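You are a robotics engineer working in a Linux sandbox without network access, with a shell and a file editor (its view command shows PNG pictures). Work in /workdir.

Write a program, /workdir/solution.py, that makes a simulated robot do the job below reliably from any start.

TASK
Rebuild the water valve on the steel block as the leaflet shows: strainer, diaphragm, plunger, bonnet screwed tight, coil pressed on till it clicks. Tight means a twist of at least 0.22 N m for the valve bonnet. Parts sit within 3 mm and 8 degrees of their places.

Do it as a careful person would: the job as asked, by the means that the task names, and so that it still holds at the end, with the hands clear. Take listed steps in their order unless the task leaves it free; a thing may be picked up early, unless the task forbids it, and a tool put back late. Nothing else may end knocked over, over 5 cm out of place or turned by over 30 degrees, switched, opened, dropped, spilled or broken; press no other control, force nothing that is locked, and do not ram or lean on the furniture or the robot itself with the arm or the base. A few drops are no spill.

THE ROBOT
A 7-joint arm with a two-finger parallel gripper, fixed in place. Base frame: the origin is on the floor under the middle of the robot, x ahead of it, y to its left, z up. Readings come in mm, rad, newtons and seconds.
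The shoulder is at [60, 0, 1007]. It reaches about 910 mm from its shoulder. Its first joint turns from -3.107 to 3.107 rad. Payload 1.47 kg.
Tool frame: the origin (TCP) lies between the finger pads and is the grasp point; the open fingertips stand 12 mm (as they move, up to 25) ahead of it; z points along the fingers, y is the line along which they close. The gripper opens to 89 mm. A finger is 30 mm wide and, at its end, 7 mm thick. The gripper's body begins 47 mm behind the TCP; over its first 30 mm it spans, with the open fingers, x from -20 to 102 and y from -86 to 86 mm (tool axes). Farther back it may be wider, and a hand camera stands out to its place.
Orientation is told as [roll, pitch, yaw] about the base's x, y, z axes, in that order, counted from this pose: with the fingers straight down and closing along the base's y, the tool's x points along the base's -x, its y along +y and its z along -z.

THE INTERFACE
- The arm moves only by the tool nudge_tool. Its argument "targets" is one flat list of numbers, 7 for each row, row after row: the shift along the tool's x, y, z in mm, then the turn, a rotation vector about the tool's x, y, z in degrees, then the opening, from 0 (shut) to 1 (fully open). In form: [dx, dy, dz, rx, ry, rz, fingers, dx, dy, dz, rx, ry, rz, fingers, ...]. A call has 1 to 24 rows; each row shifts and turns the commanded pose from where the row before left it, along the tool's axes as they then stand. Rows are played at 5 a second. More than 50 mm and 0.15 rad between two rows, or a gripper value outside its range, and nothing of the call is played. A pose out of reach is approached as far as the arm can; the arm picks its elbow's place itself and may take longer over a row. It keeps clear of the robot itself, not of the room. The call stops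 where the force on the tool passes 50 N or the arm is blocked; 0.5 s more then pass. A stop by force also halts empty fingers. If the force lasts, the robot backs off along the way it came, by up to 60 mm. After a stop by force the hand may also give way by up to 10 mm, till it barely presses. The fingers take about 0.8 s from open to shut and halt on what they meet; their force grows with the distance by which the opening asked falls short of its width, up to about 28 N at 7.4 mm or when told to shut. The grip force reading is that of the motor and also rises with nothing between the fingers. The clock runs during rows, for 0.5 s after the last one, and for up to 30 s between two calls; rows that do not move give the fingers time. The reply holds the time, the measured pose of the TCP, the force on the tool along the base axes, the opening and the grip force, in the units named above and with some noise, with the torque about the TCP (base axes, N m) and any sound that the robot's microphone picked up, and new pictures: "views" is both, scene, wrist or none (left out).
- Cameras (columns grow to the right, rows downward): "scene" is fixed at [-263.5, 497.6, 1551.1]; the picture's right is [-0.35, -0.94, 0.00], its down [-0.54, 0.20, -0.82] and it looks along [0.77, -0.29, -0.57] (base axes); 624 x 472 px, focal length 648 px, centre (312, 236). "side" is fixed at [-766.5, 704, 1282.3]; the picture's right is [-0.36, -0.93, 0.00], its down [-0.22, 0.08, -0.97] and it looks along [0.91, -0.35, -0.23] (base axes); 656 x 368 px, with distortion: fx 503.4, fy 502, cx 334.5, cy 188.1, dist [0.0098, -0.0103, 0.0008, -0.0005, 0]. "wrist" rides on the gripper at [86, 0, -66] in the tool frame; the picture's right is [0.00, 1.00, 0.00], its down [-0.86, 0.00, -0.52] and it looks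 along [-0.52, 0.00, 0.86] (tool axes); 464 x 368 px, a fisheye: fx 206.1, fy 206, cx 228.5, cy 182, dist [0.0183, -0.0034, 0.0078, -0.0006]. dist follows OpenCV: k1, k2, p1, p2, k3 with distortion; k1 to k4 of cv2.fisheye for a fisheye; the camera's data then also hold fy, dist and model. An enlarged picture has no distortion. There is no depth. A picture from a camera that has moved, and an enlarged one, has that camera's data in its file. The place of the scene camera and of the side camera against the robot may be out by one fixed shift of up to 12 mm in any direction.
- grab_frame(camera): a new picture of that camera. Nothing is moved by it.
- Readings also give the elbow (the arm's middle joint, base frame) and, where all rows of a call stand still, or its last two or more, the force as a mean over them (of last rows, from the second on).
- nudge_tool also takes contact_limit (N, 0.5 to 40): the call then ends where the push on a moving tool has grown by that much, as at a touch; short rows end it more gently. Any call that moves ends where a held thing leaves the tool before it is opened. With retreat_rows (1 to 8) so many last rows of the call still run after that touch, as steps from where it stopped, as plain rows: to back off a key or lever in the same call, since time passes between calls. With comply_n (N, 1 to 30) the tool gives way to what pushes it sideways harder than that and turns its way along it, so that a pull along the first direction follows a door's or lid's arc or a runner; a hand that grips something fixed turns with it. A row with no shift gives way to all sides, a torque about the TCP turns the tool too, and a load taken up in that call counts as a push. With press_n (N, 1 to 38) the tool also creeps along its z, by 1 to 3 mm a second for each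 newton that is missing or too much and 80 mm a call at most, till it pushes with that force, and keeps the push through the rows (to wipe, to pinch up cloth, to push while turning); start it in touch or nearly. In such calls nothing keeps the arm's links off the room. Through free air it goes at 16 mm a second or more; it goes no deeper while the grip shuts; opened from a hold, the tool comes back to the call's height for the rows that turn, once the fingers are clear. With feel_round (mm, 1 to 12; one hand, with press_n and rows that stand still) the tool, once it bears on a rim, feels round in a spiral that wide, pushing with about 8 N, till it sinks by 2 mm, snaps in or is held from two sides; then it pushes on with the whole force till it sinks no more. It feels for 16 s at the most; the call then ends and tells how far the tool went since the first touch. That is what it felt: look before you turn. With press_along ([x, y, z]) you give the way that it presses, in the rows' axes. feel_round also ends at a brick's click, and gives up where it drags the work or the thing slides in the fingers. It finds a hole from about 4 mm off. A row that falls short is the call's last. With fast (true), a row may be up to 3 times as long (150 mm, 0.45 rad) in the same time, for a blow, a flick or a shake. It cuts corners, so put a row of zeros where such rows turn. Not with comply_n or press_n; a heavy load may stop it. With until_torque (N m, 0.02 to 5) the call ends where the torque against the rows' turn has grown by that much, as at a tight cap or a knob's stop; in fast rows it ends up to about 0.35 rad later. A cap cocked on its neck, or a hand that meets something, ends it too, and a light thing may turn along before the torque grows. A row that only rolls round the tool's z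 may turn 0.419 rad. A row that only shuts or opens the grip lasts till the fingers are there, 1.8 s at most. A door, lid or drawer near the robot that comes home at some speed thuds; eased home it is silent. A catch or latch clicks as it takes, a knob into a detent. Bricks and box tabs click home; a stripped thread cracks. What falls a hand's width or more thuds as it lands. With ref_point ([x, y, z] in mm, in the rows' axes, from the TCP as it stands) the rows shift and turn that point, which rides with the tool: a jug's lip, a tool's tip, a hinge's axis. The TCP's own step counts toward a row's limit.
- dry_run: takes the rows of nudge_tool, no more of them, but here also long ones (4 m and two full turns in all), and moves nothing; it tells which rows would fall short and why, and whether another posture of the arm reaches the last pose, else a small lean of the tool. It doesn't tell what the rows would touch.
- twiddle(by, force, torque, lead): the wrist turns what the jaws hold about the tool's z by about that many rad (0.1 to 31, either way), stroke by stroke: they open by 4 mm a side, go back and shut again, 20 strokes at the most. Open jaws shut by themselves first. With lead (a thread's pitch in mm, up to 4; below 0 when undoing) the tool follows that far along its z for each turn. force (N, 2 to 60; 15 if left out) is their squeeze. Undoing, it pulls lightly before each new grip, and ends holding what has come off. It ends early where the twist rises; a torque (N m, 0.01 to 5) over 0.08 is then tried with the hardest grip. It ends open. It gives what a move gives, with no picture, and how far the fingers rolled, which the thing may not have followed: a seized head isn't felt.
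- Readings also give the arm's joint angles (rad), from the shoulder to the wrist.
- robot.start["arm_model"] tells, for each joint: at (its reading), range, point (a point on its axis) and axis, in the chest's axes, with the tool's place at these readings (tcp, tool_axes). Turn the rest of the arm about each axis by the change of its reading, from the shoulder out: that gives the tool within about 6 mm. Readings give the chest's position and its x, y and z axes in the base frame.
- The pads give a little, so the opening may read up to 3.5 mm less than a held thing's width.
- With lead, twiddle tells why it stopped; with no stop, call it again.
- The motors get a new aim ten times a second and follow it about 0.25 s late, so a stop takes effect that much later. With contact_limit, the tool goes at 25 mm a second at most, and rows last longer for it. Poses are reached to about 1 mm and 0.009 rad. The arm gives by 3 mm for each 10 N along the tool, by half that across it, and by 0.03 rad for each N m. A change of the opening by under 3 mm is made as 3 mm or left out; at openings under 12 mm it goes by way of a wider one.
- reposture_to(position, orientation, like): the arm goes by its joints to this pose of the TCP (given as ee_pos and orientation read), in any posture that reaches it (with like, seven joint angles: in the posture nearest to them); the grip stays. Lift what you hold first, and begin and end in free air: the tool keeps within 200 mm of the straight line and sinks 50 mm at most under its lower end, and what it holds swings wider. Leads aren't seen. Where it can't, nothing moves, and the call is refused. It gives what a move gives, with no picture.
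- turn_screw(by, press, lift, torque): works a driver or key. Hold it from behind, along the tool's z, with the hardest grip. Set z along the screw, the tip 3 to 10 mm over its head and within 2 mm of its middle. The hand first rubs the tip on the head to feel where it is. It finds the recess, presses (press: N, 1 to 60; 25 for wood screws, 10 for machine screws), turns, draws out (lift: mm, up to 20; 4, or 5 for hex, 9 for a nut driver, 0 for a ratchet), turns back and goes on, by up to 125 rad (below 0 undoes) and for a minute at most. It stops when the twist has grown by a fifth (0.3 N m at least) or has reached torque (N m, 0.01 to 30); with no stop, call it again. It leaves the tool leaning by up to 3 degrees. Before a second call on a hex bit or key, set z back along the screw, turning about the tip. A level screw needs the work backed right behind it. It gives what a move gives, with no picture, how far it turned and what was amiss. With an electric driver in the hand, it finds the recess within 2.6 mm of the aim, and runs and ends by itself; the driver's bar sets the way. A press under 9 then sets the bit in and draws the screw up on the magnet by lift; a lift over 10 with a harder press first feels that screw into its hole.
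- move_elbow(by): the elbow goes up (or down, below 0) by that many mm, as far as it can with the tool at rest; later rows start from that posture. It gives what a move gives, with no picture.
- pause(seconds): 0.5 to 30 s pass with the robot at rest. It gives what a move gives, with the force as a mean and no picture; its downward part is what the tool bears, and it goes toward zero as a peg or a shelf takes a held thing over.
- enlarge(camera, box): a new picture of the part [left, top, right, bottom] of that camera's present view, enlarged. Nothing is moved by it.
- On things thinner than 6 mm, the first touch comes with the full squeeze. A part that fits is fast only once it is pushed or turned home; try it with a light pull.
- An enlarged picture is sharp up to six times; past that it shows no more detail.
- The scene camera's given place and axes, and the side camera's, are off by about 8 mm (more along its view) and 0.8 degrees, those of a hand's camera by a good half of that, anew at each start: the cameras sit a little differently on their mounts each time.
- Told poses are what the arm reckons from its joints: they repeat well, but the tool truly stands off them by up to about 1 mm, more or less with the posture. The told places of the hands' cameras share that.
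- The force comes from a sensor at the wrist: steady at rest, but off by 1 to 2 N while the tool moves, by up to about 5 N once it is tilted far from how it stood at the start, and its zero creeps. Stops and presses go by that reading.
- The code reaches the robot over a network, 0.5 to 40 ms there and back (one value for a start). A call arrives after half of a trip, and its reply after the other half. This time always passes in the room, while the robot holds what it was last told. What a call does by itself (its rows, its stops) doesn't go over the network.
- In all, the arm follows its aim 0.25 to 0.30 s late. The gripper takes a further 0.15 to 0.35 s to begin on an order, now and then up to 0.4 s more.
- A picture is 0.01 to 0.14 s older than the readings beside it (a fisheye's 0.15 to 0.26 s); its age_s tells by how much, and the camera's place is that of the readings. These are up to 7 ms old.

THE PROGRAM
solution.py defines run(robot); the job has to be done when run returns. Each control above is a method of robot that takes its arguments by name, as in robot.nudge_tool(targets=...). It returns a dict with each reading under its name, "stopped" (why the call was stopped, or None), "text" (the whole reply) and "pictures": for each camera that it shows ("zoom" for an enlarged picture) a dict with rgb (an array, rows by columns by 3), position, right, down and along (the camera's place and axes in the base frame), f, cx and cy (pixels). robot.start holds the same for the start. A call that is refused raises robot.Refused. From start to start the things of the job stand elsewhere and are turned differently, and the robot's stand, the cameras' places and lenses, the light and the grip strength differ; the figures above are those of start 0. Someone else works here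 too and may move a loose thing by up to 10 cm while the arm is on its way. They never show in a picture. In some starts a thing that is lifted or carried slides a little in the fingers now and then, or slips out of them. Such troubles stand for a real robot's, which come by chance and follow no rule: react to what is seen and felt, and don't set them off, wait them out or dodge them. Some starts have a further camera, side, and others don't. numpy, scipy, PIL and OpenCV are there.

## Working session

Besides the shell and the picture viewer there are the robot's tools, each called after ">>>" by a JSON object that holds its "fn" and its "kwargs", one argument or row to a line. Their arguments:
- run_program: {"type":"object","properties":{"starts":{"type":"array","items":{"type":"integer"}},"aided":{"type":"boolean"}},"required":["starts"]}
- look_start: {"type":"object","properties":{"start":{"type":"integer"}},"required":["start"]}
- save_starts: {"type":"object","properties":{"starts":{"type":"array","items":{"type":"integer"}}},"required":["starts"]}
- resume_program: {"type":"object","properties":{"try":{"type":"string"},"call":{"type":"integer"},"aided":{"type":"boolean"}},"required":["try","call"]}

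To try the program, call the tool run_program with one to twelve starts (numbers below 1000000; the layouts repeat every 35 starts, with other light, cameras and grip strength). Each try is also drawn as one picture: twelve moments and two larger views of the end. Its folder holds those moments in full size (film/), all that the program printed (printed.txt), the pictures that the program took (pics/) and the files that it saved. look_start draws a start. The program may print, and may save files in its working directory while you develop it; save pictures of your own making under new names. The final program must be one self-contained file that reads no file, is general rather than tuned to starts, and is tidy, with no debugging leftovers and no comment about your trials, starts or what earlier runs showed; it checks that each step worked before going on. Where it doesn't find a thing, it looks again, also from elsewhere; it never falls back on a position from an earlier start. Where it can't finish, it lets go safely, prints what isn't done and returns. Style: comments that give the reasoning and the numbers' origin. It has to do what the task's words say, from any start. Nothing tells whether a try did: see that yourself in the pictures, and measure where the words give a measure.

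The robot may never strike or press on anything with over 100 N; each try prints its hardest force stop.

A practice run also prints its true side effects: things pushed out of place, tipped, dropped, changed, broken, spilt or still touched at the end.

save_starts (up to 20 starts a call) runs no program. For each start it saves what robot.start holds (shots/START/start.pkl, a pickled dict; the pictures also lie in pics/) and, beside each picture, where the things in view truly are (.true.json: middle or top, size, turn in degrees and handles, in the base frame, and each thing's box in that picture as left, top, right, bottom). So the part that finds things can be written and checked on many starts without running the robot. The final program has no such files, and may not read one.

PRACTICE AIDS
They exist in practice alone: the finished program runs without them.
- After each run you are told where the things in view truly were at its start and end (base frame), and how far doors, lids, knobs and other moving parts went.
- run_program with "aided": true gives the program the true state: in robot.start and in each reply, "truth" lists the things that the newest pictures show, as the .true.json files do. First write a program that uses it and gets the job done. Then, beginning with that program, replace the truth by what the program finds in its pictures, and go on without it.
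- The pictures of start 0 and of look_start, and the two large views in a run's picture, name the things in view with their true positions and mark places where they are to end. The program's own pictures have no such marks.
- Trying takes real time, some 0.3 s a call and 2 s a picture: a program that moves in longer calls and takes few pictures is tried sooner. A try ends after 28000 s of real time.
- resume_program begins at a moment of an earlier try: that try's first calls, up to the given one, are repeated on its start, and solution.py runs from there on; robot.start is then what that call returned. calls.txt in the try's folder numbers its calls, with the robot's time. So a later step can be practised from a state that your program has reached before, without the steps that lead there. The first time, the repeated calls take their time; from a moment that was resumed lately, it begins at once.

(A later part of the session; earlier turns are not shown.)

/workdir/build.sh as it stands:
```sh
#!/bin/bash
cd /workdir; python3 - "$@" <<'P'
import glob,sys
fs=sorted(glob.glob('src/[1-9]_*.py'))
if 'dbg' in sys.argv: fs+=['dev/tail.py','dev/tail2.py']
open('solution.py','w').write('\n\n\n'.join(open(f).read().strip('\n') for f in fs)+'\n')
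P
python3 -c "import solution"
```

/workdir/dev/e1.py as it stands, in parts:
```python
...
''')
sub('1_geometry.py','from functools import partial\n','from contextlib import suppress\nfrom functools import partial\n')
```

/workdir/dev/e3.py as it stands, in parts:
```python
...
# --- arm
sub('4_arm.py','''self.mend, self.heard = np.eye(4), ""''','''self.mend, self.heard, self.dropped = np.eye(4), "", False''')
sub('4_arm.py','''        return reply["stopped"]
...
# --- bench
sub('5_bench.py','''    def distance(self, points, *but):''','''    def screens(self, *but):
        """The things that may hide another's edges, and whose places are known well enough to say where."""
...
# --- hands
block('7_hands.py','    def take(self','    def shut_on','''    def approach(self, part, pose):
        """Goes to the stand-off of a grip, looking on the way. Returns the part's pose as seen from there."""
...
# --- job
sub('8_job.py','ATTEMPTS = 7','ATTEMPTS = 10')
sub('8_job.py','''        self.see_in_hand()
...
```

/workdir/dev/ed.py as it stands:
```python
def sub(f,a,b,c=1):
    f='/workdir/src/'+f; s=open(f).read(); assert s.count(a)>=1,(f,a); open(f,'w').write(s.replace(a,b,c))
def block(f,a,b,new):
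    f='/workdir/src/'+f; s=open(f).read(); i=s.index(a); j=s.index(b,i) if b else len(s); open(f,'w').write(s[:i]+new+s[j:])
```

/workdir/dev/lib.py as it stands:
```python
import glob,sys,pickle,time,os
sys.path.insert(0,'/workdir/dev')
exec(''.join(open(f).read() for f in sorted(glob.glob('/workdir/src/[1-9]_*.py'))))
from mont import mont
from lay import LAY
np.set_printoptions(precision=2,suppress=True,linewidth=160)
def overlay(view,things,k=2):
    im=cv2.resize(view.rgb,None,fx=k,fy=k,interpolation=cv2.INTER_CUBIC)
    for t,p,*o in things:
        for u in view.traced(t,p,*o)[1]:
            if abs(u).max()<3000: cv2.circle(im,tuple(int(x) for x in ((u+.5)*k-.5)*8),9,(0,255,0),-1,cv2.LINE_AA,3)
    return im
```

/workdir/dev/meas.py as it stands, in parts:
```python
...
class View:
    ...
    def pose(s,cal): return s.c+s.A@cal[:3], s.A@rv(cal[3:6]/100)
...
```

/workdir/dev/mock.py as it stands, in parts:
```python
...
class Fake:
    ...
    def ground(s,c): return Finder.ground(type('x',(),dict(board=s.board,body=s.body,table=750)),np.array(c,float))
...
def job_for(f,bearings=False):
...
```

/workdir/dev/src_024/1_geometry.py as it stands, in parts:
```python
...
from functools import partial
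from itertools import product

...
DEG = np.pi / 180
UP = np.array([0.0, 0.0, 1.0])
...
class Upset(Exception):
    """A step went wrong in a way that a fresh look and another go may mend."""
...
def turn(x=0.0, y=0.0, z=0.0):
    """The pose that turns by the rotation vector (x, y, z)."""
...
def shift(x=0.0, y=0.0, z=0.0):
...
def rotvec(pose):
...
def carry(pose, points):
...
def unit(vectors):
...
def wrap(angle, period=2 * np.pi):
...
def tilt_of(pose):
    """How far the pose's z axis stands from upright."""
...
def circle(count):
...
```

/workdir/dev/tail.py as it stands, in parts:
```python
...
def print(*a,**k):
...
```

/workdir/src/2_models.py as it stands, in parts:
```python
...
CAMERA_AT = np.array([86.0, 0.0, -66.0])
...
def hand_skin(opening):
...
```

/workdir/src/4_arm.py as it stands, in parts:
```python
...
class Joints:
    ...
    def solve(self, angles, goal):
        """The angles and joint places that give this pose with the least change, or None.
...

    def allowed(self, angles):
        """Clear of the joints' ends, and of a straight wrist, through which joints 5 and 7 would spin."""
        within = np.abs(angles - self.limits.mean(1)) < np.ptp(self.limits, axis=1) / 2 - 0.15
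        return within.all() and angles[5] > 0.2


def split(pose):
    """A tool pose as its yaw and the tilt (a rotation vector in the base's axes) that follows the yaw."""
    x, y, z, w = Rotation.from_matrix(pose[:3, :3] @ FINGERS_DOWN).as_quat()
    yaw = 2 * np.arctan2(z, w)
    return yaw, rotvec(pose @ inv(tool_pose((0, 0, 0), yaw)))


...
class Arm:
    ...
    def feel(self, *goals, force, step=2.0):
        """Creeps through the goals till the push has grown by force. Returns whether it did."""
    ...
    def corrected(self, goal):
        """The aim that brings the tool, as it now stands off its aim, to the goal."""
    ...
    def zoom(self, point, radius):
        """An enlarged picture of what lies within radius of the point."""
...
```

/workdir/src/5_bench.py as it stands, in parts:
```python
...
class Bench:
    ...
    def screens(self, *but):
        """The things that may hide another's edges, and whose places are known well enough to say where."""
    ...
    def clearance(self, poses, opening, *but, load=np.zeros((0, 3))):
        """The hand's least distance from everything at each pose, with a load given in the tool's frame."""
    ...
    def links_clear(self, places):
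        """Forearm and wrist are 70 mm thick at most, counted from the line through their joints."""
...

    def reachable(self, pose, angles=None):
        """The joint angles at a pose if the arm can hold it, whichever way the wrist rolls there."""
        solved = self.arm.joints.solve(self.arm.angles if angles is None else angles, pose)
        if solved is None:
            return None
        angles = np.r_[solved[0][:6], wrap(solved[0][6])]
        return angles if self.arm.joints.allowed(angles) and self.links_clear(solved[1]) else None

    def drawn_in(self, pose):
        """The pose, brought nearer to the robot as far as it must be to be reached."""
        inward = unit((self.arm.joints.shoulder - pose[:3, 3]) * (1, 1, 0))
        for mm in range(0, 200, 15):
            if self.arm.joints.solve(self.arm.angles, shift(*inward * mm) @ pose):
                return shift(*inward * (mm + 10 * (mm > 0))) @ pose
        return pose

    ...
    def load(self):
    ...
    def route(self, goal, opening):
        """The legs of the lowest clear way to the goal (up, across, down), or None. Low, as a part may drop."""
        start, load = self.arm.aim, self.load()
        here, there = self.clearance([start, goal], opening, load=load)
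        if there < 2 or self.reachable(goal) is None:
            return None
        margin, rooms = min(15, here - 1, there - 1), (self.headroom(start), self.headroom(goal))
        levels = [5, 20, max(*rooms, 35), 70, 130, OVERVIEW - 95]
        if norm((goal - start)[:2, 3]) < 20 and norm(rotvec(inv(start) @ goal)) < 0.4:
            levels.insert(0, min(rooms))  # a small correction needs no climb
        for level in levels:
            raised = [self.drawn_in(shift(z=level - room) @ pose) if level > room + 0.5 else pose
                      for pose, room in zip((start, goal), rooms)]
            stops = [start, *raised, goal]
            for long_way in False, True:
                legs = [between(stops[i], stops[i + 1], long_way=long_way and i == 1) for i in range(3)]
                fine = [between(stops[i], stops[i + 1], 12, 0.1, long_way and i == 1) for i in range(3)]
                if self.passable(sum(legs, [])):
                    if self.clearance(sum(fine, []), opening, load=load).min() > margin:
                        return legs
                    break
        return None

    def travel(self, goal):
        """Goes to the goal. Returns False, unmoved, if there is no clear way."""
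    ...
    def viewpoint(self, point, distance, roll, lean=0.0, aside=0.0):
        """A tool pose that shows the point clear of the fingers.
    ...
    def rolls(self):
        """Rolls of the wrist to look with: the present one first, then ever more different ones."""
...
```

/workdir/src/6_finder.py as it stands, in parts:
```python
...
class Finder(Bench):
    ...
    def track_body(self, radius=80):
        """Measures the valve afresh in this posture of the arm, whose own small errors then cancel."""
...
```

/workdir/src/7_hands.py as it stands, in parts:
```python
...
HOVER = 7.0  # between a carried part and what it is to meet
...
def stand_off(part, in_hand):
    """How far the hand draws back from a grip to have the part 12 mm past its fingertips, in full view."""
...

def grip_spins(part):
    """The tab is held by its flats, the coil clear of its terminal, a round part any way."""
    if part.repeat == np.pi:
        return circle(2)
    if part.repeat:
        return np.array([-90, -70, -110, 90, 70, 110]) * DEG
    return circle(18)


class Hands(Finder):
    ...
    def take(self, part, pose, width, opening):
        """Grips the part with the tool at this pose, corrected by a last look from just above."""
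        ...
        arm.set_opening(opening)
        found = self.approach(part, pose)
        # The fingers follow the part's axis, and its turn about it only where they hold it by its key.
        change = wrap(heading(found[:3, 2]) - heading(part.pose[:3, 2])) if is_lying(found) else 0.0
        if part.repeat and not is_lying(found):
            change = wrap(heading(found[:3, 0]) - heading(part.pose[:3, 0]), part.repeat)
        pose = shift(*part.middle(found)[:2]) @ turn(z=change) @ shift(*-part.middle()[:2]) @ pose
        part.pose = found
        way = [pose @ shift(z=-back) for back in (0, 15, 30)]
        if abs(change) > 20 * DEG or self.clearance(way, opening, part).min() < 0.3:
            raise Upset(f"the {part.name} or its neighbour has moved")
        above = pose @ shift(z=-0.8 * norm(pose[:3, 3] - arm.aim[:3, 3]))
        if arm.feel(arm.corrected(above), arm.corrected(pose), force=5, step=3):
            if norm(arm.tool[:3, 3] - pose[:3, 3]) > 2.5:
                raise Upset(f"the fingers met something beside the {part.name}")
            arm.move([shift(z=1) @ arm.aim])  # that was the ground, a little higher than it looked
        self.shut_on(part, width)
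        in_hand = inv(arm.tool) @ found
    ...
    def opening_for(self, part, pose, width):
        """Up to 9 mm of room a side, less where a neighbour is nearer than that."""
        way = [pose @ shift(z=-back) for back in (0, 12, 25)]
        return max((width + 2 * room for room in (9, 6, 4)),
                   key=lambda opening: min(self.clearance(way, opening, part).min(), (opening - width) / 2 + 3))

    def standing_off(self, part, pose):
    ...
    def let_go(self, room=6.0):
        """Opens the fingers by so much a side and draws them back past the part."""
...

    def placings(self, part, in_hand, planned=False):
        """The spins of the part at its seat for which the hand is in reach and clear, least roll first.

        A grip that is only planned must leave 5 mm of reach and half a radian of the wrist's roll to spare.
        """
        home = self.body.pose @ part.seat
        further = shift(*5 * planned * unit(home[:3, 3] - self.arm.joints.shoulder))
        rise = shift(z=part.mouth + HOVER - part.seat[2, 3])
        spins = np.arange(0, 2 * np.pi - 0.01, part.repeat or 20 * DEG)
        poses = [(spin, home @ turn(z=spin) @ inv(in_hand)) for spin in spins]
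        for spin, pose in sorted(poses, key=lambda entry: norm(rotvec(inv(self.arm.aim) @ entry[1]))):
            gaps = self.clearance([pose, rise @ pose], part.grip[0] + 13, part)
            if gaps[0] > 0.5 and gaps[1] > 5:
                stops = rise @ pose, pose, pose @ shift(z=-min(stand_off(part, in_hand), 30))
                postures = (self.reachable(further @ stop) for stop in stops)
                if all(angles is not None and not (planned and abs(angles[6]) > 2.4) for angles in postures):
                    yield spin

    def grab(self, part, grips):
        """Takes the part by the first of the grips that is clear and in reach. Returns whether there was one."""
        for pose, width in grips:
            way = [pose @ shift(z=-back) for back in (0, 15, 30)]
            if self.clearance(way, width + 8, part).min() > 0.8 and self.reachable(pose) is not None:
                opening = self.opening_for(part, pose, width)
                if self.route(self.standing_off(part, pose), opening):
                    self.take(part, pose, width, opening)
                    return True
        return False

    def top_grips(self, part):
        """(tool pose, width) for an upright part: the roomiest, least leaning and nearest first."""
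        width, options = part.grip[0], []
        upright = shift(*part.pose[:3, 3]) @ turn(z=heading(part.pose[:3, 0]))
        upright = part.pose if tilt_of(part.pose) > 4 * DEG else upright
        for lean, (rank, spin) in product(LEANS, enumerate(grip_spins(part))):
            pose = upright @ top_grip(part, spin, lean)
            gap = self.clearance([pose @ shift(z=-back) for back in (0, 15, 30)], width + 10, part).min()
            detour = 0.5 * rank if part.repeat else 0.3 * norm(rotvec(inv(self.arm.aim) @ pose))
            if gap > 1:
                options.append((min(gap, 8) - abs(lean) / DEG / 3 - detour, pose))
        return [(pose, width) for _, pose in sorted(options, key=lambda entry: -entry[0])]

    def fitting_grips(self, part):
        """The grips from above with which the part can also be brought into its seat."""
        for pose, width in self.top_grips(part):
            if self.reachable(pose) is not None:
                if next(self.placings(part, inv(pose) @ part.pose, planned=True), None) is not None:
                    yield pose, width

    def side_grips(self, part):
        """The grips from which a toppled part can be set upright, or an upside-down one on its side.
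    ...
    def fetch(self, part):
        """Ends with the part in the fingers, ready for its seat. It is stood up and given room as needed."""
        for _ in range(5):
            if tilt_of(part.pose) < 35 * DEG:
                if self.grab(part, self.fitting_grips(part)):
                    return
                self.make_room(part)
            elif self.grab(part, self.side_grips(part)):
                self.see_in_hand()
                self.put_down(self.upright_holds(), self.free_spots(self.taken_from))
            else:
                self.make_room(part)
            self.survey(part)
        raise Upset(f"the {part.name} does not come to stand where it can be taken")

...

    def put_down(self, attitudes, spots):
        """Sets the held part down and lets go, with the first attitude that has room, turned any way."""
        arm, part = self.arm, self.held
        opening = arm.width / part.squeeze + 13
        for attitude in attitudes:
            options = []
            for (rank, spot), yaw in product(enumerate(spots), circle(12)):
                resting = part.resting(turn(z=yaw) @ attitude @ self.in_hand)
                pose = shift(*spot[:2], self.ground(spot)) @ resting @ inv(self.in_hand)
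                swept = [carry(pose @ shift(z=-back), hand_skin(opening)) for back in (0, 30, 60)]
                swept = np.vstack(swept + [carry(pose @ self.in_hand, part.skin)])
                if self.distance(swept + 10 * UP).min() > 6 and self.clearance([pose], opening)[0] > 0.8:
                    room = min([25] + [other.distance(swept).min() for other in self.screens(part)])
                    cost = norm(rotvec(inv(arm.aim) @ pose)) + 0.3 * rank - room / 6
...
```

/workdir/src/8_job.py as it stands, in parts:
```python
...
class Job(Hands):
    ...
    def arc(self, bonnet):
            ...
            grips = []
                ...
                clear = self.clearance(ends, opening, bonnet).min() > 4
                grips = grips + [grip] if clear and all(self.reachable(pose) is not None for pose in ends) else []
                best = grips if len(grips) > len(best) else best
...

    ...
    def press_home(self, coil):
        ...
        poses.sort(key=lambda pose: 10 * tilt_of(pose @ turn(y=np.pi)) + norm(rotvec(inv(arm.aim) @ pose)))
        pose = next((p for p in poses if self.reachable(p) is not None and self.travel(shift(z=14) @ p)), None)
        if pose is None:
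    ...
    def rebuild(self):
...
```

```bash
cd /workdir/dev && cat > e5.py <<'E'
from ed import *
block('6_finder.py','        arm, views = self.arm, []\n        part.pose = self.body.pose @ seat','        home, others = self.body.pose @ seat','''        arm, views = self.arm, []
        part.pose = self.body.pose @ seat
        middle = part.middle()
        # One view from above and a slanting one. It takes some 28 degrees between them to tell the height.
        for distance, lean in (170, 0), (150, 30 * DEG):
            poses = [self.viewpoint(middle, distance, roll, lean, aside)
                     for roll in self.rolls() for aside in ((0, 1, -1) if lean else (0,))]
            for view in views:
                poses.sort(key=lambda pose: max(unit(carry(pose, CAMERA_AT) - middle) @ unit(view.eye - middle),
                                                np.cos(28 * DEG)))
            if not any(self.travel(pose) for pose in poses):
                raise Upset(f"there is no clear view of the {part.name}")
            before = self.body.pose
            self.track_body(95)
            for view in views:  # the earlier view keeps its place against the valve
                view.told = self.body.pose @ inv(before) @ view.told
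            views.append(arm.zoom(part.middle(self.body.pose @ seat), part.size + 12))
''')
E
python3 e5.py; (python3 -u mock.py 18 21 25 27 > /tmp/m1.txt 2>&1 &  python3 -u mock.py 22 23 24 30 > /tmp/m2.txt 2>&1; wait); cat /tmp/m1.txt /tmp/m2.txt | cut -c1-200 | head -60; cd ..; ./build.sh dbg
```

```text
18 done 350.199999999991 172 45.04124879837036 ['strainer', 'diaphragm', 'plunger', 'bonnet', 'coil']
FAKE: joint limit [ 0.   -0.29 -0.03  2.12 -0.01  1.3  -3.17]
FAKE: joint limit [ 0.   -0.29 -0.03  2.12 -0.01  1.3  -3.17]
FAKE: joint limit [ 0.   -0.29 -0.03  2.12 -0.01  1.3  -3.17]
21 done 363.6999999999905 182 45.88597536087036 ['strainer', 'diaphragm', 'plunger', 'bonnet', 'coil']
fit the bonnet: the bonnet does not come to stand where it can be taken
fit the bonnet: the bonnet does not come to stand where it can be taken
fit the bonnet: the bonnet does not come to stand where it can be taken
fit the bonnet: the bonnet does not come to stand where it can be taken
fit the bonnet: the bonnet does not come to stand where it can be taken
fit the bonnet: the bonnet does not come to stand where it can be taken
fit the bonnet: the bonnet does not come to stand where it can be taken
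fit the bonnet: the bonnet does not come to stand where it can be taken
fit the bonnet: the bonnet does not come to stand where it can be taken
fit the bonnet: the bonnet does not come to stand where it can be taken
25 gave up 10 attempts to fit the bonnet failed
27 done 338.9999999999915 168 37.97158694267273 ['strainer', 'diaphragm', 'plunger', 'bonnet', 'coil']
22 done 339.69999999999163 172 46.46896839141846 ['strainer', 'diaphragm', 'plunger', 'bonnet', 'coil']
23 done 367.09999999999036 180 46.21505784988403 ['strainer', 'diaphragm', 'plunger', 'bonnet', 'coil']
24 done 334.4999999999918 170 44.32555913925171 ['strainer', 'diaphragm', 'plunger', 'bonnet', 'coil']
30 done 362.4999999999906 187 41.898520708084106 ['strainer', 'diaphragm', 'plunger', 'bonnet', 'coil']
```

```bash
cd /workdir/dev && cat > m7.py <<'E'
from mock import *
import mock
n=int(sys.argv[1]); f=Fake(n); j=job_for(f,False)
print(LAY[n]); print(f.j.limits, f.q)
def wrapm(name):
    g=getattr(j,name)
    def h(*a,**k):
        r=g(*a,**k); b=f.parts[3]
        print(name,[x.name for x in a if hasattr(x,'name')],r if isinstance(r,bool) else '','tool',f.pose[:3,3],f'tilt {norm(split(f.pose)[1])/DEG:.0f}','bonnet',b.middle(),b.pose[:3,2]); return r
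    setattr(j,name,h)
for nm in ('take','put_down','make_room','grab'): wrapm(nm)
j.read_bonnet=(lambda rb:lambda b:(rb(b)[0],0.))(j.read_bonnet)
mock.ATTEMPTS=1
try: j.rebuild()
except GiveUp as e: print(e)
E
python3 -u m7.py 25 | cut -c1-1200; python3 - <<'E'
import pickle
s=pickle.load(open('/workdir/shots/21/start.pkl','rb')); print(s['joint angles'],s['ee_pos'],s['orientation'])
E
```

```text
{'body': {'name': 'water valve body', 'centre': [311.0, 561.0, 778.0], 'size': [170.0, 110.0, 56.0], 'yaw': 74.0, 'tilt': 0, 'foot_top_z': [750.0, 806.0], 'box': [299, 218, 412, 276]}, 'strainer': {'name': 'inlet strainer', 'centre': [339.0, 407.0, 771.0], 'size': [18.0, 18.0, 27.0], 'yaw': -96.0, 'tilt': 0, 'foot_top_z': [758.0, 785.0], 'box': [287, 269, 299, 289]}, 'diaphragm': {'name': 'valve diaphragm', 'centre': [333.0, 357.0, 768.0], 'size': [28.0, 28.0, 20.0], 'yaw': -50.0, 'tilt': 0, 'foot_top_z': [758.0, 778.0], 'box': [254, 282, 273, 301]}, 'plunger': {'name': 'valve plunger', 'centre': [343.0, 314.0, 772.0], 'size': [10.0, 10.0, 28.0], 'yaw': -32.0, 'tilt': 0, 'foot_top_z': [758.0, 786.0], 'box': [237, 293, 246, 313]}, 'bonnet': {'name': 'valve bonnet', 'centre': [402.0, 363.0, 781.0], 'size': [46.0, 46.0, 56.0], 'yaw': -137.0, 'tilt': 90, 'foot_top_z': [758.0, 804.0], 'box': [274, 284, 316, 319]}, 'coil': {'name': 'solenoid coil', 'centre': [339.0, 262.0, 773.0], 'size': [32.0, 38.0, 28.0], 'yaw': -126.0, 'tilt': 2, 'foot_top_z': [759.0, 788.0], 'box': [194, 299, 221, 329]}, 'board': {'name': 'valve parts board', 'centre': [366.0, 342.0, 757.0], 'size': [200.0, 140.0, 1
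[[-3.05  3.05]
 [-2.02  2.06]
 [-3.05  3.05]
 [-0.05  3.16]
 [-3.05  3.05]
 [-1.66  3.11]
 [-3.05  3.05]] [ 1.14 -0.28 -0.54  2.04 -0.14  1.35 -2.49]
take ['strainer']  tool [339.59 411.97 817.07] tilt 0 bonnet [402.  363.  780.7] [-0.73 -0.68  0.  ]
grab ['strainer'] True tool [339.59 411.97 817.07] tilt 0 bonnet [402.  363.  780.7] [-0.73 -0.68  0.  ]
take ['diaphragm']  tool [333.77 353.24 813.46] tilt 0 bonnet [402.  363.  780.7] [-0.73 -0.68  0.  ]
grab ['diaphragm'] True tool [333.77 353.24 813.46] tilt 0 bonnet [402.  363.  780.7] [-0.73 -0.68  0.  ]
take ['plunger']  tool [347.68 312.21 813.79] tilt 0 bonnet [402.  363.  780.7] [-0.73 -0.68  0.  ]
grab ['plunger'] True tool [347.68 312.21 813.79] tilt 0 bonnet [402.  363.  780.7] [-0.73 -0.68  0.  ]
grab ['bonnet'] False tool [403.18 331.28 959.72] tilt 0 bonnet [402.  363.  780.7] [-0.73 -0.68  0.  ]
take ['bonnet']  tool [393.79 355.36 820.42] tilt 0 bonnet [402.  363.  798.6] [-0.73 -0.68  0.  ]
grab ['bonnet'] True tool [393.79 355.36 820.42] tilt 0 bonnet [402.  363.  798.6] [-0.73 -0.68  0.  ]
put_down []  tool [353.93 330.21 839.72] tilt 0 bonnet [362.14 337.86 780.7 ] [-0.73 -0.68  0.  ]
make_room ['bonnet']  tool [353.93 330.21 839.72] tilt 0 bonnet [362.14 337.86 780.7 ] [-0.73 -0.68  0.  ]
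grab ['bonnet'] False tool [340.14 316.99 959.72] tilt 0 bonnet [362.14 337.86 780.7 ] [-0.73 -0.68  0.  ]
take ['bonnet']  tool [353.95 330.19 820.52] tilt 0 bonnet [362.14 337.86 798.5 ] [-0.73 -0.68  0.  ]
grab ['bonnet'] True tool [353.95 330.19 820.52] tilt 0 bonnet [362.14 337.86 798.5 ] [-0.73 -0.68  0.  ]
put_down []  tool [361.77 327.23 839.72] tilt 0 bonnet [369.96 334.9  780.7 ] [-0.73 -0.68  0.  ]
make_room ['bonnet']  tool [361.77 327.23 839.72] tilt 0 bonnet [369.96 334.9  780.7 ] [-0.73 -0.68  0.  ]
grab ['bonnet'] False tool [338.54 314.54 959.72] tilt 0 bonnet [369.96 334.9  780.7 ] [-0.73 -0.68  0.  ]
take ['bonnet']  tool [361.77 327.28 820.62] tilt 0 bonnet [369.96 334.9  798.6 ] [-0.73 -0.68  0.  ]
grab ['bonnet'] True tool [361.77 327.28 820.62] tilt 0 bonnet [369.96 334.9  798.6 ] [-0.73 -0.68  0.  ]
put_down []  tool [361.7  327.35 839.72] tilt 0 bonnet [369.89 334.97 780.7 ] [-0.73 -0.68  0.  ]
make_room ['bonnet']  tool [361.7  327.35 839.72] tilt 0 bonnet [369.89 334.97 780.7 ] [-0.73 -0.68  0.  ]
grab ['bonnet'] False tool [338.54 314.6  959.72] tilt 0 bonnet [369.89 334.97 780.7 ] [-0.73 -0.68  0.  ]
take ['bonnet']  tool [361.76 327.34 820.52] tilt 0 bonnet [369.89 334.97 798.5 ] [-0.73 -0.68  0.  ]
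grab ['bonnet'] True tool [361.76 327.34 820.52] tilt 0 bonnet [369.89 334.97 798.5 ] [-0.73 -0.68  0.  ]
put_down []  tool [362.81 337.21 839.72] tilt 0 bonnet [370.94 344.84 780.7 ] [-0.73 -0.68  0.  ]
make_room ['bonnet']  tool [362.81 337.21 839.72] tilt 0 bonnet [370.94 344.84 780.7 ] [-0.73 -0.68  0.  ]
grab ['bonnet'] False tool [338.2  314.91 959.72] tilt 0 bonnet [370.94 344.84 780.7 ] [-0.73 -0.68  0.  ]
take ['bonnet']  tool [362.81 337.21 820.52] tilt 0 bonnet [370.94 344.84 798.5 ] [-0.73 -0.68  0.  ]
grab ['bonnet'] True tool [362.81 337.21 820.52] tilt 0 bonnet [370.94 344.84 798.5 ] [-0.73 -0.68  0.  ]
put_down []  tool [362.88 337.28 839.72] tilt 0 bonnet [371.02 344.91 780.7 ] [-0.73 -0.68  0.  ]
make_room ['bonnet']  tool [362.88 337.28 839.72] tilt 0 bonnet [371.02 344.91 780.7 ] [-0.73 -0.68  0.  ]
fit the bonnet: the bonnet does not come to stand where it can be taken
1 attempts to fit the bonnet failed
[1.398, -0.787, -1.026, 2.077, -0.653, 1.55, -2.588] [453.8, -13.1, 1040.6] [-0.002, 0.0, 0.002]
```

View /workdir/shots/25/pics/000_scene.png

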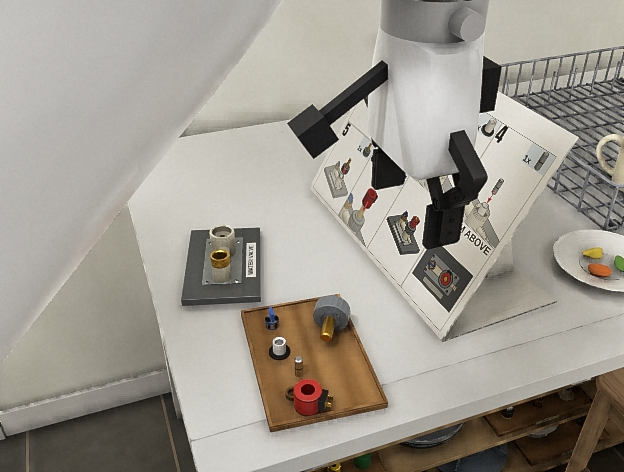

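```bash
cd /workdir/dev && cat > e6.py <<'E'
from ed import *
sub('1_geometry.py','from itertools import product','from itertools import chain, product')
block('7_hands.py','    def grab(self','    def top_grips','''    def usable(self, part, grips):
        """Those of the grips, each a (tool pose, width), that are clear and in reach."""
        for pose, width in grips:
            if self.clearance(last_stretch(pose), width + 8, part).min() > 0.8 and self.reachable(pose) is not None:
                yield pose, width

    def grab(self, part, grips):
        """Takes the part by the first of the grips that the hand can get to. Returns whether there was one."""
        for pose, width in self.usable(part, grips):
            opening = self.opening_for(part, pose, width)
            if self.route(self.standing_off(part, pose), opening):
                self.take(part, pose, width, opening)
                return True
        return False

''')
sub('7_hands.py','''def grip_spins(part):''','''def last_stretch(pose):
    """Poses along the last 30 mm of the way into a grip."""
    return [pose @ shift(z=-back) for back in (0, 15, 30)]


def stands(part):
    return tilt_of(part.pose) < 35 * DEG


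def grip_spins(part):''')
sub('7_hands.py','''        way = [pose @ shift(z=-back) for back in (0, 15, 30)]
        if abs(change) > 20 * DEG or self.clearance(way, opening, part).min() < 0.3:''','''        if abs(change) > 20 * DEG or self.clearance(last_stretch(pose), opening, part).min() < 0.3:''')
sub('7_hands.py','''        way = [pose @ shift(z=-back) for back in (0, 12, 25)]
''','''        way = last_stretch(pose)
''')
sub('7_hands.py','self.clearance([pose @ shift(z=-back) for back in (0, 15, 30)], width + 10, part)','self.clearance(last_stretch(pose), width + 10, part)')
sub('7_hands.py','''        """(tool pose, width) for an upright part: the roomiest''','''        """The grips of an upright part: the roomiest''')
sub('7_hands.py','if tilt_of(part.pose) < 35 * DEG:\n                if self.grab','if stands(part):\n                if self.grab')
block('7_hands.py','    def put_down(self',None,'''    def settled(self, part, pose):
        """How the part comes to rest if it is let go at this pose on the ground."""
        if tilt_of(pose) > 2 * part.rights:
            return pose
        middle, rocking = part.middle(pose), turn(*unit(np.cross(pose[:3, 2], UP)) * tilt_of(pose))
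        return shift(*middle[:2], self.ground(middle)) @ part.resting(rocking @ pose)

    def handy(self, pose):
        """Whether the held part, let go with the tool at this pose, could be taken on towards its seat."""
        part = self.held
        part.pose = self.settled(part, pose @ self.in_hand)
        grips = self.fitting_grips(part) if stands(part) else self.side_grips(part)
        return next(self.usable(part, grips), None) is not None

    def set_downs(self, attitude, spots):
        """The tool poses that set the held part on the ground with room to let go: roomy and near ones first."""
        arm, part, options = self.arm, self.held, []
        opening = arm.width / part.squeeze + 13
        for (rank, spot), yaw in product(enumerate(spots), circle(12)):
            resting = shift(*spot[:2], self.ground(spot)) @ part.resting(turn(z=yaw) @ attitude @ self.in_hand)
            way = [resting @ inv(self.in_hand) @ shift(z=-back) for back in (0, 30, 60)]
            swept = np.vstack([carry(resting, part.skin)] + [carry(pose, hand_skin(opening)) for pose in way])
            if self.distance(swept + 10 * UP).min() > 6 and self.clearance(way[:1], opening)[0] > 0.8:
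                if all(self.reachable(pose) is not None for pose in way[::2]):
                    room = min([25] + [other.distance(swept).min() for other in self.screens(part)])
                    options.append((norm(rotvec(inv(arm.aim) @ way[0])) + 0.3 * rank - room / 6, way[0]))
        return [pose for _, pose in sorted(options, key=lambda entry: entry[0])]

    def put_down(self, attitudes, spots):
        """Sets the held part down and lets go, with the first attitude that has room, turned any way."""
        arm, part = self.arm, self.held
        for attitude in attitudes:
            poses = self.set_downs(attitude, spots)
            for pose in chain(filter(self.handy, poses[:40]), poses):
                if self.travel(shift(z=20) @ pose):
                    arm.feel(*[arm.corrected(shift(z=z) @ pose) for z in (6, -4)], force=3, step=1.5)
                    self.let_go()
                    self.lost_at, part.pose = part.middle(), self.settled(part, part.pose)
                    return
        raise Upset(f"there is no room to put the {part.name} down")
''')
E
python3 e6.py; python3 -u m7.py 25 | tail -n +9 | cut -c1-200;  (python3 -u mock.py 3 5 6 26 33 2 > /tmp/m1.txt 2>&1 &  python3 -u mock.py 28 29 31 32 34 15 > /tmp/m2.txt 2>&1; wait); cat /tmp/m1.txt /tmp/m2.txt | cut -c1-200 | head -60
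```

```text
take ['strainer']  tool [339.59 411.97 817.07] tilt 0 bonnet [402.  363.  780.7] [-0.73 -0.68  0.  ]
grab ['strainer'] True tool [339.59 411.97 817.07] tilt 0 bonnet [402.  363.  780.7] [-0.73 -0.68  0.  ]
take ['diaphragm']  tool [333.77 353.24 813.46] tilt 0 bonnet [402.  363.  780.7] [-0.73 -0.68  0.  ]
grab ['diaphragm'] True tool [333.77 353.24 813.46] tilt 0 bonnet [402.  363.  780.7] [-0.73 -0.68  0.  ]
take ['plunger']  tool [347.68 312.21 813.79] tilt 0 bonnet [402.  363.  780.7] [-0.73 -0.68  0.  ]
grab ['plunger'] True tool [347.68 312.21 813.79] tilt 0 bonnet [402.  363.  780.7] [-0.73 -0.68  0.  ]
grab ['bonnet'] False tool [403.18 331.28 959.72] tilt 0 bonnet [402.  363.  780.7] [-0.73 -0.68  0.  ]
take ['bonnet']  tool [393.79 355.36 820.42] tilt 0 bonnet [402.  363.  798.6] [-0.73 -0.68  0.  ]
grab ['bonnet'] True tool [393.79 355.36 820.42] tilt 0 bonnet [402.  363.  798.6] [-0.73 -0.68  0.  ]
put_down []  tool [353.93 330.21 839.72] tilt 0 bonnet [362.14 337.86 780.7 ] [-0.73 -0.68  0.  ]
make_room ['bonnet']  tool [353.93 330.21 839.72] tilt 0 bonnet [362.14 337.86 780.7 ] [-0.73 -0.68  0.  ]
grab ['bonnet'] False tool [340.14 316.99 959.72] tilt 0 bonnet [362.14 337.86 780.7 ] [-0.73 -0.68  0.  ]
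take ['bonnet']  tool [353.95 330.19 820.52] tilt 0 bonnet [362.14 337.86 798.5 ] [-0.73 -0.68  0.  ]
grab ['bonnet'] True tool [353.95 330.19 820.52] tilt 0 bonnet [362.14 337.86 798.5 ] [-0.73 -0.68  0.  ]
put_down []  tool [343.92 349.15 839.72] tilt 0 bonnet [352.11 356.81 780.7 ] [-0.73 -0.68  0.  ]
make_room ['bonnet']  tool [343.92 349.15 839.72] tilt 0 bonnet [352.11 356.81 780.7 ] [-0.73 -0.68  0.  ]
grab ['bonnet'] False tool [336.91 316.3  959.72] tilt 0 bonnet [352.11 356.81 780.7 ] [-0.73 -0.68  0.  ]
take ['bonnet']  tool [343.96 349.23 820.62] tilt 0 bonnet [352.11 356.81 798.5 ] [-0.73 -0.68  0.  ]
grab ['bonnet'] True tool [343.96 349.23 820.62] tilt 0 bonnet [352.11 356.81 798.5 ] [-0.73 -0.68  0.  ]
put_down []  tool [362.72 337.33 839.72] tilt 0 bonnet [370.87 344.91 780.7 ] [-0.73 -0.68  0.  ]
make_room ['bonnet']  tool [362.72 337.33 839.72] tilt 0 bonnet [370.87 344.91 780.7 ] [-0.73 -0.68  0.  ]
grab ['bonnet'] False tool [338.18 314.96 959.72] tilt 0 bonnet [370.87 344.91 780.7 ] [-0.73 -0.68  0.  ]
take ['bonnet']  tool [362.72 337.32 820.52] tilt 0 bonnet [370.87 344.91 798.5 ] [-0.73 -0.68  0.  ]
grab ['bonnet'] True tool [362.72 337.32 820.52] tilt 0 bonnet [370.87 344.91 798.5 ] [-0.73 -0.68  0.  ]
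put_down []  tool [352.92 338.3  839.72] tilt 0 bonnet [361.07 345.89 780.7 ] [-0.73 -0.68  0.  ]
make_room ['bonnet']  tool [352.92 338.3  839.72] tilt 0 bonnet [361.07 345.89 780.7 ] [-0.73 -0.68  0.  ]
grab ['bonnet'] False tool [337.77 315.49 959.72] tilt 0 bonnet [361.07 345.89 780.7 ] [-0.73 -0.68  0.  ]
take ['bonnet']  tool [352.88 338.24 820.62] tilt 0 bonnet [361.07 345.89 798.5 ] [-0.73 -0.68  0.  ]
grab ['bonnet'] True tool [352.88 338.24 820.62] tilt 0 bonnet [361.07 345.89 798.5 ] [-0.73 -0.68  0.  ]
put_down []  tool [352.81 338.31 839.72] tilt 0 bonnet [361.   345.96 780.7 ] [-0.73 -0.68  0.  ]
make_room ['bonnet']  tool [352.81 338.31 839.72] tilt 0 bonnet [361.   345.96 780.7 ] [-0.73 -0.68  0.  ]
fit the bonnet: the bonnet does not come to stand where it can be taken
1 attempts to fit the bonnet failed
3 done 435.5999999999875 216 56.42363357543945 ['strainer', 'diaphragm', 'plunger', 'bonnet', 'coil']
5 done 395.3999999999893 199 48.78401041030884 ['strainer', 'diaphragm', 'plunger', 'bonnet', 'coil']
6 done 378.29999999998984 191 48.89104413986206 ['strainer', 'diaphragm', 'plunger', 'bonnet', 'coil']
26 done 445.3999999999871 217 54.65248656272888 ['strainer', 'diaphragm', 'plunger', 'bonnet', 'coil']
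33 done 378.79999999999 192 49.70460224151611 ['strainer', 'diaphragm', 'plunger', 'bonnet', 'coil']
2 done 351.4999999999911 176 36.50635051727295 ['strainer', 'diaphragm', 'plunger', 'bonnet', 'coil']
28 done 413.79999999998864 214 45.71802997589111 ['strainer', 'diaphragm', 'plunger', 'bonnet', 'coil']
29 done 346.99999999999136 176 39.23032331466675 ['strainer', 'diaphragm', 'plunger', 'bonnet', 'coil']
31 done 343.3999999999914 171 38.322272062301636 ['strainer', 'diaphragm', 'plunger', 'bonnet', 'coil']
32 done 375.3999999999902 190 43.831077337265015 ['strainer', 'diaphragm', 'plunger', 'bonnet', 'coil']
34 done 427.399999999988 213 51.554945945739746 ['strainer', 'diaphragm', 'plunger', 'bonnet', 'coil']
15 done 389.0999999999893 194 52.68551278114319 ['strainer', 'diaphragm', 'plunger', 'bonnet', 'coil']
```

```bash
cd /workdir/dev && cat > m8.py <<'E'
from mock import *
import mock
n=int(sys.argv[1]); f=Fake(n); j=job_for(f,False)
g=j.make_room
def h(part):
    S=j.side_grips(part); U=list(j.usable(part,S)); print(len(S),len(U),j.arm.angles)
    for pose,w in S[:60:4]:
        s=j.arm.joints.solve(j.arm.angles,pose); so=j.standing_off(part,pose); s2=j.arm.joints.solve(j.arm.angles,so)
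        print(f'tilt {norm(split(pose)[1])/DEG:.0f}',j.clearance(last_stretch(pose),w+8,part),s and s[0],s and j.links_clear(s[1]),s2 and s2[0],j.clearance([so],w+18),bool(j.route(so,w+18)))
    sys.exit()
j.make_room=h
j.rebuild()
E
python3 -u m8.py 25
```

```text
79 0 [ 0.83  0.03 -0.07  2.02  0.    1.08 -2.12]
tilt 30 [ 4.39 17.38 30.37] [ 1.26  0.29 -0.55  2.59 -0.56 -0.27 -2.54] True [ 1.45  0.13 -0.73  2.67 -0.53 -0.17 -2.59] [17.85] False
tilt 30 [ 1.55 14.54 27.53] [ 1.32  0.29 -0.6   2.62 -0.53 -0.29 -2.56] True [ 1.48  0.12 -0.7   2.71 -0.27 -0.2  -2.81] [17.75] False
tilt 35 [ 1.55 13.84 26.12] [ 1.56  0.42 -0.86  2.65 -0.57 -0.49 -2.45] True [ 0.94  0.14 -0.04  2.77  0.24 -0.38 -3.23] [17.78] False
tilt 40 [ 1.55 13.04 24.53] [ 1.79  0.69 -1.11  2.65 -0.66 -0.75 -2.19] True [ 0.34  0.25  0.63  2.79  0.44 -0.6  -3.45] [17.7] False
tilt 35 [ 1.55 13.84 26.12] [ 1.55  0.4  -0.84  2.67 -0.51 -0.49 -2.5 ] True [ 0.89  0.14  0.02  2.77  0.26 -0.39 -3.25] [17.67] False
tilt 25 [ 3.77 17.37 30.96] [ 0.94  0.23 -0.19  2.57 -0.45 -0.1  -2.68] True [ 0.85  0.08 -0.09  2.63 -0.37 -0.01 -2.76] [17.76] False
tilt 30 [ 1.55 14.54 27.53] [ 1.33  0.28 -0.6   2.64 -0.5  -0.3  -2.58] True [ 1.44  0.12 -0.63  2.73 -0.14 -0.21 -2.92] [17.85] False
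tilt 20 [ 4.61 18.7  32.8 ] [ 0.83  0.21 -0.03  2.53 -0.18  0.05 -2.92] True [ 0.86  0.08 -0.05  2.57 -0.12  0.15 -2.96] [19.54] False
tilt 35 [ 1.55 13.84 26.12] [ 1.54  0.39 -0.81  2.69 -0.48 -0.49 -2.54] True [ 0.87  0.14  0.05  2.78  0.26 -0.4  -3.25] [17.78] False
tilt 15 [ 7.46 21.95 36.44] [ 0.82  0.22 -0.01  2.45 -0.07  0.21 -3.01] True [ 0.85  0.09 -0.03  2.47 -0.05  0.31 -3.03] [22.08] False
tilt 20 [ 2.56 16.65 30.75] [ 0.84  0.21 -0.04  2.55 -0.19  0.04 -2.91] True [ 0.87  0.07 -0.06  2.59 -0.13  0.14 -2.95] [19.54] False
tilt 40 [ 1.55 13.04 24.53] [ 1.7   0.54 -0.96  2.72 -0.47 -0.7  -2.44] True [ 0.3   0.28  0.67  2.8   0.44 -0.64 -3.46] [17.53] False
tilt 10 [ 8.72 23.49 38.26] [ 0.83  0.24 -0.01  2.38 -0.03  0.36 -3.05] True [ 0.85  0.12 -0.03  2.39 -0.02  0.46 -3.05] [22.59] False
tilt 15 [ 4.87 19.36 33.85] [ 0.83  0.21 -0.01  2.48 -0.07  0.19 -3.01] True [ 0.86  0.07 -0.04  2.51 -0.05  0.3  -3.02] [22.3] False
tilt 20 [ 1.87 15.97 30.06] [ 0.84  0.2  -0.04  2.55 -0.19  0.04 -2.9 ] True [ 0.87  0.06 -0.06  2.6  -0.14  0.13 -2.95] [19.71] False
```

```bash
cd /workdir/dev && cat > e7.py <<'E'
from ed import *
block('4_arm.py','    def allowed(self','\n\ndef split','''    def allowed(self, angles, spare=0.0):
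        """Clear of the joints' ends, and of a straight wrist, through which joints 5 and 7 would spin."""
        within = np.abs(angles - self.limits.mean(1)) < np.ptp(self.limits, axis=1) / 2 - 0.15 - spare
        return within.all() and angles[5] > 0.2 + spare
''')
block('5_bench.py','    def reachable(self','    def drawn_in','''    def reachable(self, pose, planned=False):
        """Whether the arm can hold a pose, whichever way the wrist rolls there.

        By the time a planned pose is needed the elbow will have moved, so it must leave some to spare.
        """
        further = shift(*5 * planned * unit(pose[:3, 3] - self.arm.joints.shoulder))
        solved = self.arm.joints.solve(self.arm.angles, further @ pose)
        if solved is None or not self.links_clear(solved[1]):
            return False
        return self.arm.joints.allowed(np.r_[solved[0][:6], wrap(solved[0][6])], 0.4 * planned)

''')
sub('5_bench.py','if there < 2 or self.reachable(goal) is None:','if there < 2 or not self.reachable(goal):')
block('7_hands.py','    def placings(self','    def usable','''    def placings(self, part, in_hand, planned=False):
        """The spins of the part at its seat for which the hand is in reach and clear, least roll first."""
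        home, rise = self.body.pose @ part.seat, shift(z=part.mouth + HOVER - part.seat[2, 3])
        spins = np.arange(0, 2 * np.pi - 0.01, part.repeat or 20 * DEG)
        poses = [(spin, home @ turn(z=spin) @ inv(in_hand)) for spin in spins]
        for spin, pose in sorted(poses, key=lambda entry: norm(rotvec(inv(self.arm.aim) @ entry[1]))):
            gaps = self.clearance([pose, rise @ pose], part.grip[0] + 13, part)
            stops = rise @ pose, pose, pose @ shift(z=-min(stand_off(part, in_hand), 30))
            if gaps[0] > 0.5 and gaps[1] > 5 and all(self.reachable(stop, planned) for stop in stops):
                yield spin

''')
sub('7_hands.py','def usable(self, part, grips):','def usable(self, part, grips, planned=False):')
sub('7_hands.py','''            if self.clearance(last_stretch(pose), width + 8, part).min() > 0.8 and self.reachable(pose) is not None:
''','''            if self.clearance(last_stretch(pose), width + 8, part).min() > 0.8 and self.reachable(pose, planned):
''')
sub('7_hands.py','''            if self.reachable(pose) is not None:
                if next(self.placings(part, inv(pose) @ part.pose, planned=True), None) is not None:
                    yield pose, width
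''','''            if self.reachable(pose) and any(True for _ in self.placings(part, inv(pose) @ part.pose, planned=True)):
                yield pose, width
''')
sub('7_hands.py','return next(self.usable(part, grips), None) is not None','return any(self.usable(part, grips, planned=True))')
sub('7_hands.py','all(self.reachable(pose) is not None for pose in way[::2])','all(self.reachable(pose) for pose in way[::2])')
sub('8_job.py','all(self.reachable(pose) is not None for pose in ends)','all(self.reachable(pose) for pose in ends)')
sub('8_job.py','self.reachable(p) is not None and','self.reachable(p) and')
E
python3 e7.py; grep -n "reachable" ../src/*.py | grep None; python3 -u m7.py 25 | tail -n +15 | cut -c1-200;  (python3 -u mock.py 1 3 4 5 10 26 33 2 > /tmp/m1.txt 2>&1 &  python3 -u mock.py 28 30 31 32 34 9 0 7 > /tmp/m2.txt 2>&1; wait); cat /tmp/m1.txt /tmp/m2.txt | cut -c1-200 | head -60
```

```text
../src/8_job.py:173:        pose = next((p for p in poses if self.reachable(p) and self.travel(shift(z=14) @ p)), None)
grab ['bonnet'] False tool [403.18 331.28 959.72] tilt 0 bonnet [402.  363.  780.7] [-0.73 -0.68  0.  ]
take ['bonnet']  tool [393.79 355.36 820.42] tilt 0 bonnet [402.  363.  798.6] [-0.73 -0.68  0.  ]
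grab ['bonnet'] True tool [393.79 355.36 820.42] tilt 0 bonnet [402.  363.  798.6] [-0.73 -0.68  0.  ]
put_down []  tool [364.67 326.88 839.72] tilt 0 bonnet [362.16 337.81 780.7 ] [ 0.22 -0.97  0.  ]
make_room ['bonnet']  tool [364.67 326.88 839.72] tilt 0 bonnet [362.16 337.81 780.7 ] [ 0.22 -0.97  0.  ]
take ['bonnet']  tool [367.31 315.67 809.65] tilt 30 bonnet [362.17 337.76 798.57] [ 0.22 -0.97  0.  ]
grab ['bonnet'] True tool [367.31 315.67 809.65] tilt 30 bonnet [362.17 337.76 798.57] [ 0.22 -0.97  0.  ]
put_down []  tool [362.27 378.84 826.3 ] tilt 60 bonnet [362.22 337.4  786.  ] [0. 0. 1.]
take ['bonnet']  tool [362.16 337.54 807.21] tilt 0 bonnet [362.22 337.4  804.1 ] [-0. -0.  1.]
grab ['bonnet'] True tool [362.16 337.54 807.21] tilt 0 bonnet [362.22 337.4  804.1 ] [-0. -0.  1.]
take ['coil']  tool [339.3  262.33 809.44] tilt 0 bonnet [316.57 580.28 821.68] [ 0. -0.  1.]
grab ['coil'] True tool [339.3  262.33 809.44] tilt 0 bonnet [316.57 580.28 821.68] [ 0. -0.  1.]
1 done 358.49999999999085 180 40.61689281463623 ['strainer', 'diaphragm', 'plunger', 'bonnet', 'coil']
3 done 435.5999999999875 216 56.83724904060364 ['strainer', 'diaphragm', 'plunger', 'bonnet', 'coil']
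4 done 355.099999999991 173 39.56569147109985 ['strainer', 'diaphragm', 'plunger', 'bonnet', 'coil']
5 done 395.3999999999893 199 49.57358431816101 ['strainer', 'diaphragm', 'plunger', 'bonnet', 'coil']
FAKE: joint limit [-0.13 -0.26 -0.04  2.06 -0.01  1.35 -3.3 ]
FAKE: joint limit [-0.13 -0.26 -0.04  2.06 -0.01  1.35 -3.3 ]
FAKE: joint limit [-0.13 -0.26 -0.04  2.06 -0.01  1.35 -3.3 ]
FAKE: joint limit [-0.11 -0.26  0.02  2.04  0.    1.35 -3.11]
10 done 356.199999999991 177 39.45236301422119 ['strainer', 'diaphragm', 'plunger', 'bonnet', 'coil']
26 done 445.3999999999871 217 54.069960832595825 ['strainer', 'diaphragm', 'plunger', 'bonnet', 'coil']
33 done 378.79999999999 192 50.82721257209778 ['strainer', 'diaphragm', 'plunger', 'bonnet', 'coil']
2 done 337.49999999999164 168 37.767821073532104 ['strainer', 'diaphragm', 'plunger', 'bonnet', 'coil']
28 done 413.79999999998864 214 47.2067666053772 ['strainer', 'diaphragm', 'plunger', 'bonnet', 'coil']
30 done 351.89999999999105 178 39.26144218444824 ['strainer', 'diaphragm', 'plunger', 'bonnet', 'coil']
31 done 343.3999999999914 171 39.848835945129395 ['strainer', 'diaphragm', 'plunger', 'bonnet', 'coil']
32 done 375.3999999999902 190 44.752299070358276 ['strainer', 'diaphragm', 'plunger', 'bonnet', 'coil']
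34 done 427.399999999988 213 52.19931721687317 ['strainer', 'diaphragm', 'plunger', 'bonnet', 'coil']
9 done 342.7999999999914 172 37.2352933883667 ['strainer', 'diaphragm', 'plunger', 'bonnet', 'coil']
0 done 351.89999999999094 175 37.96184778213501 ['strainer', 'diaphragm', 'plunger', 'bonnet', 'coil']
7 done 344.7999999999913 174 39.32220816612244 ['strainer', 'diaphragm', 'plunger', 'bonnet', 'coil']
```

```bash
cd /workdir && ./build.sh dbg && cp solution.py dev/sol_dbg_027.py
```

```text
(no output)
```

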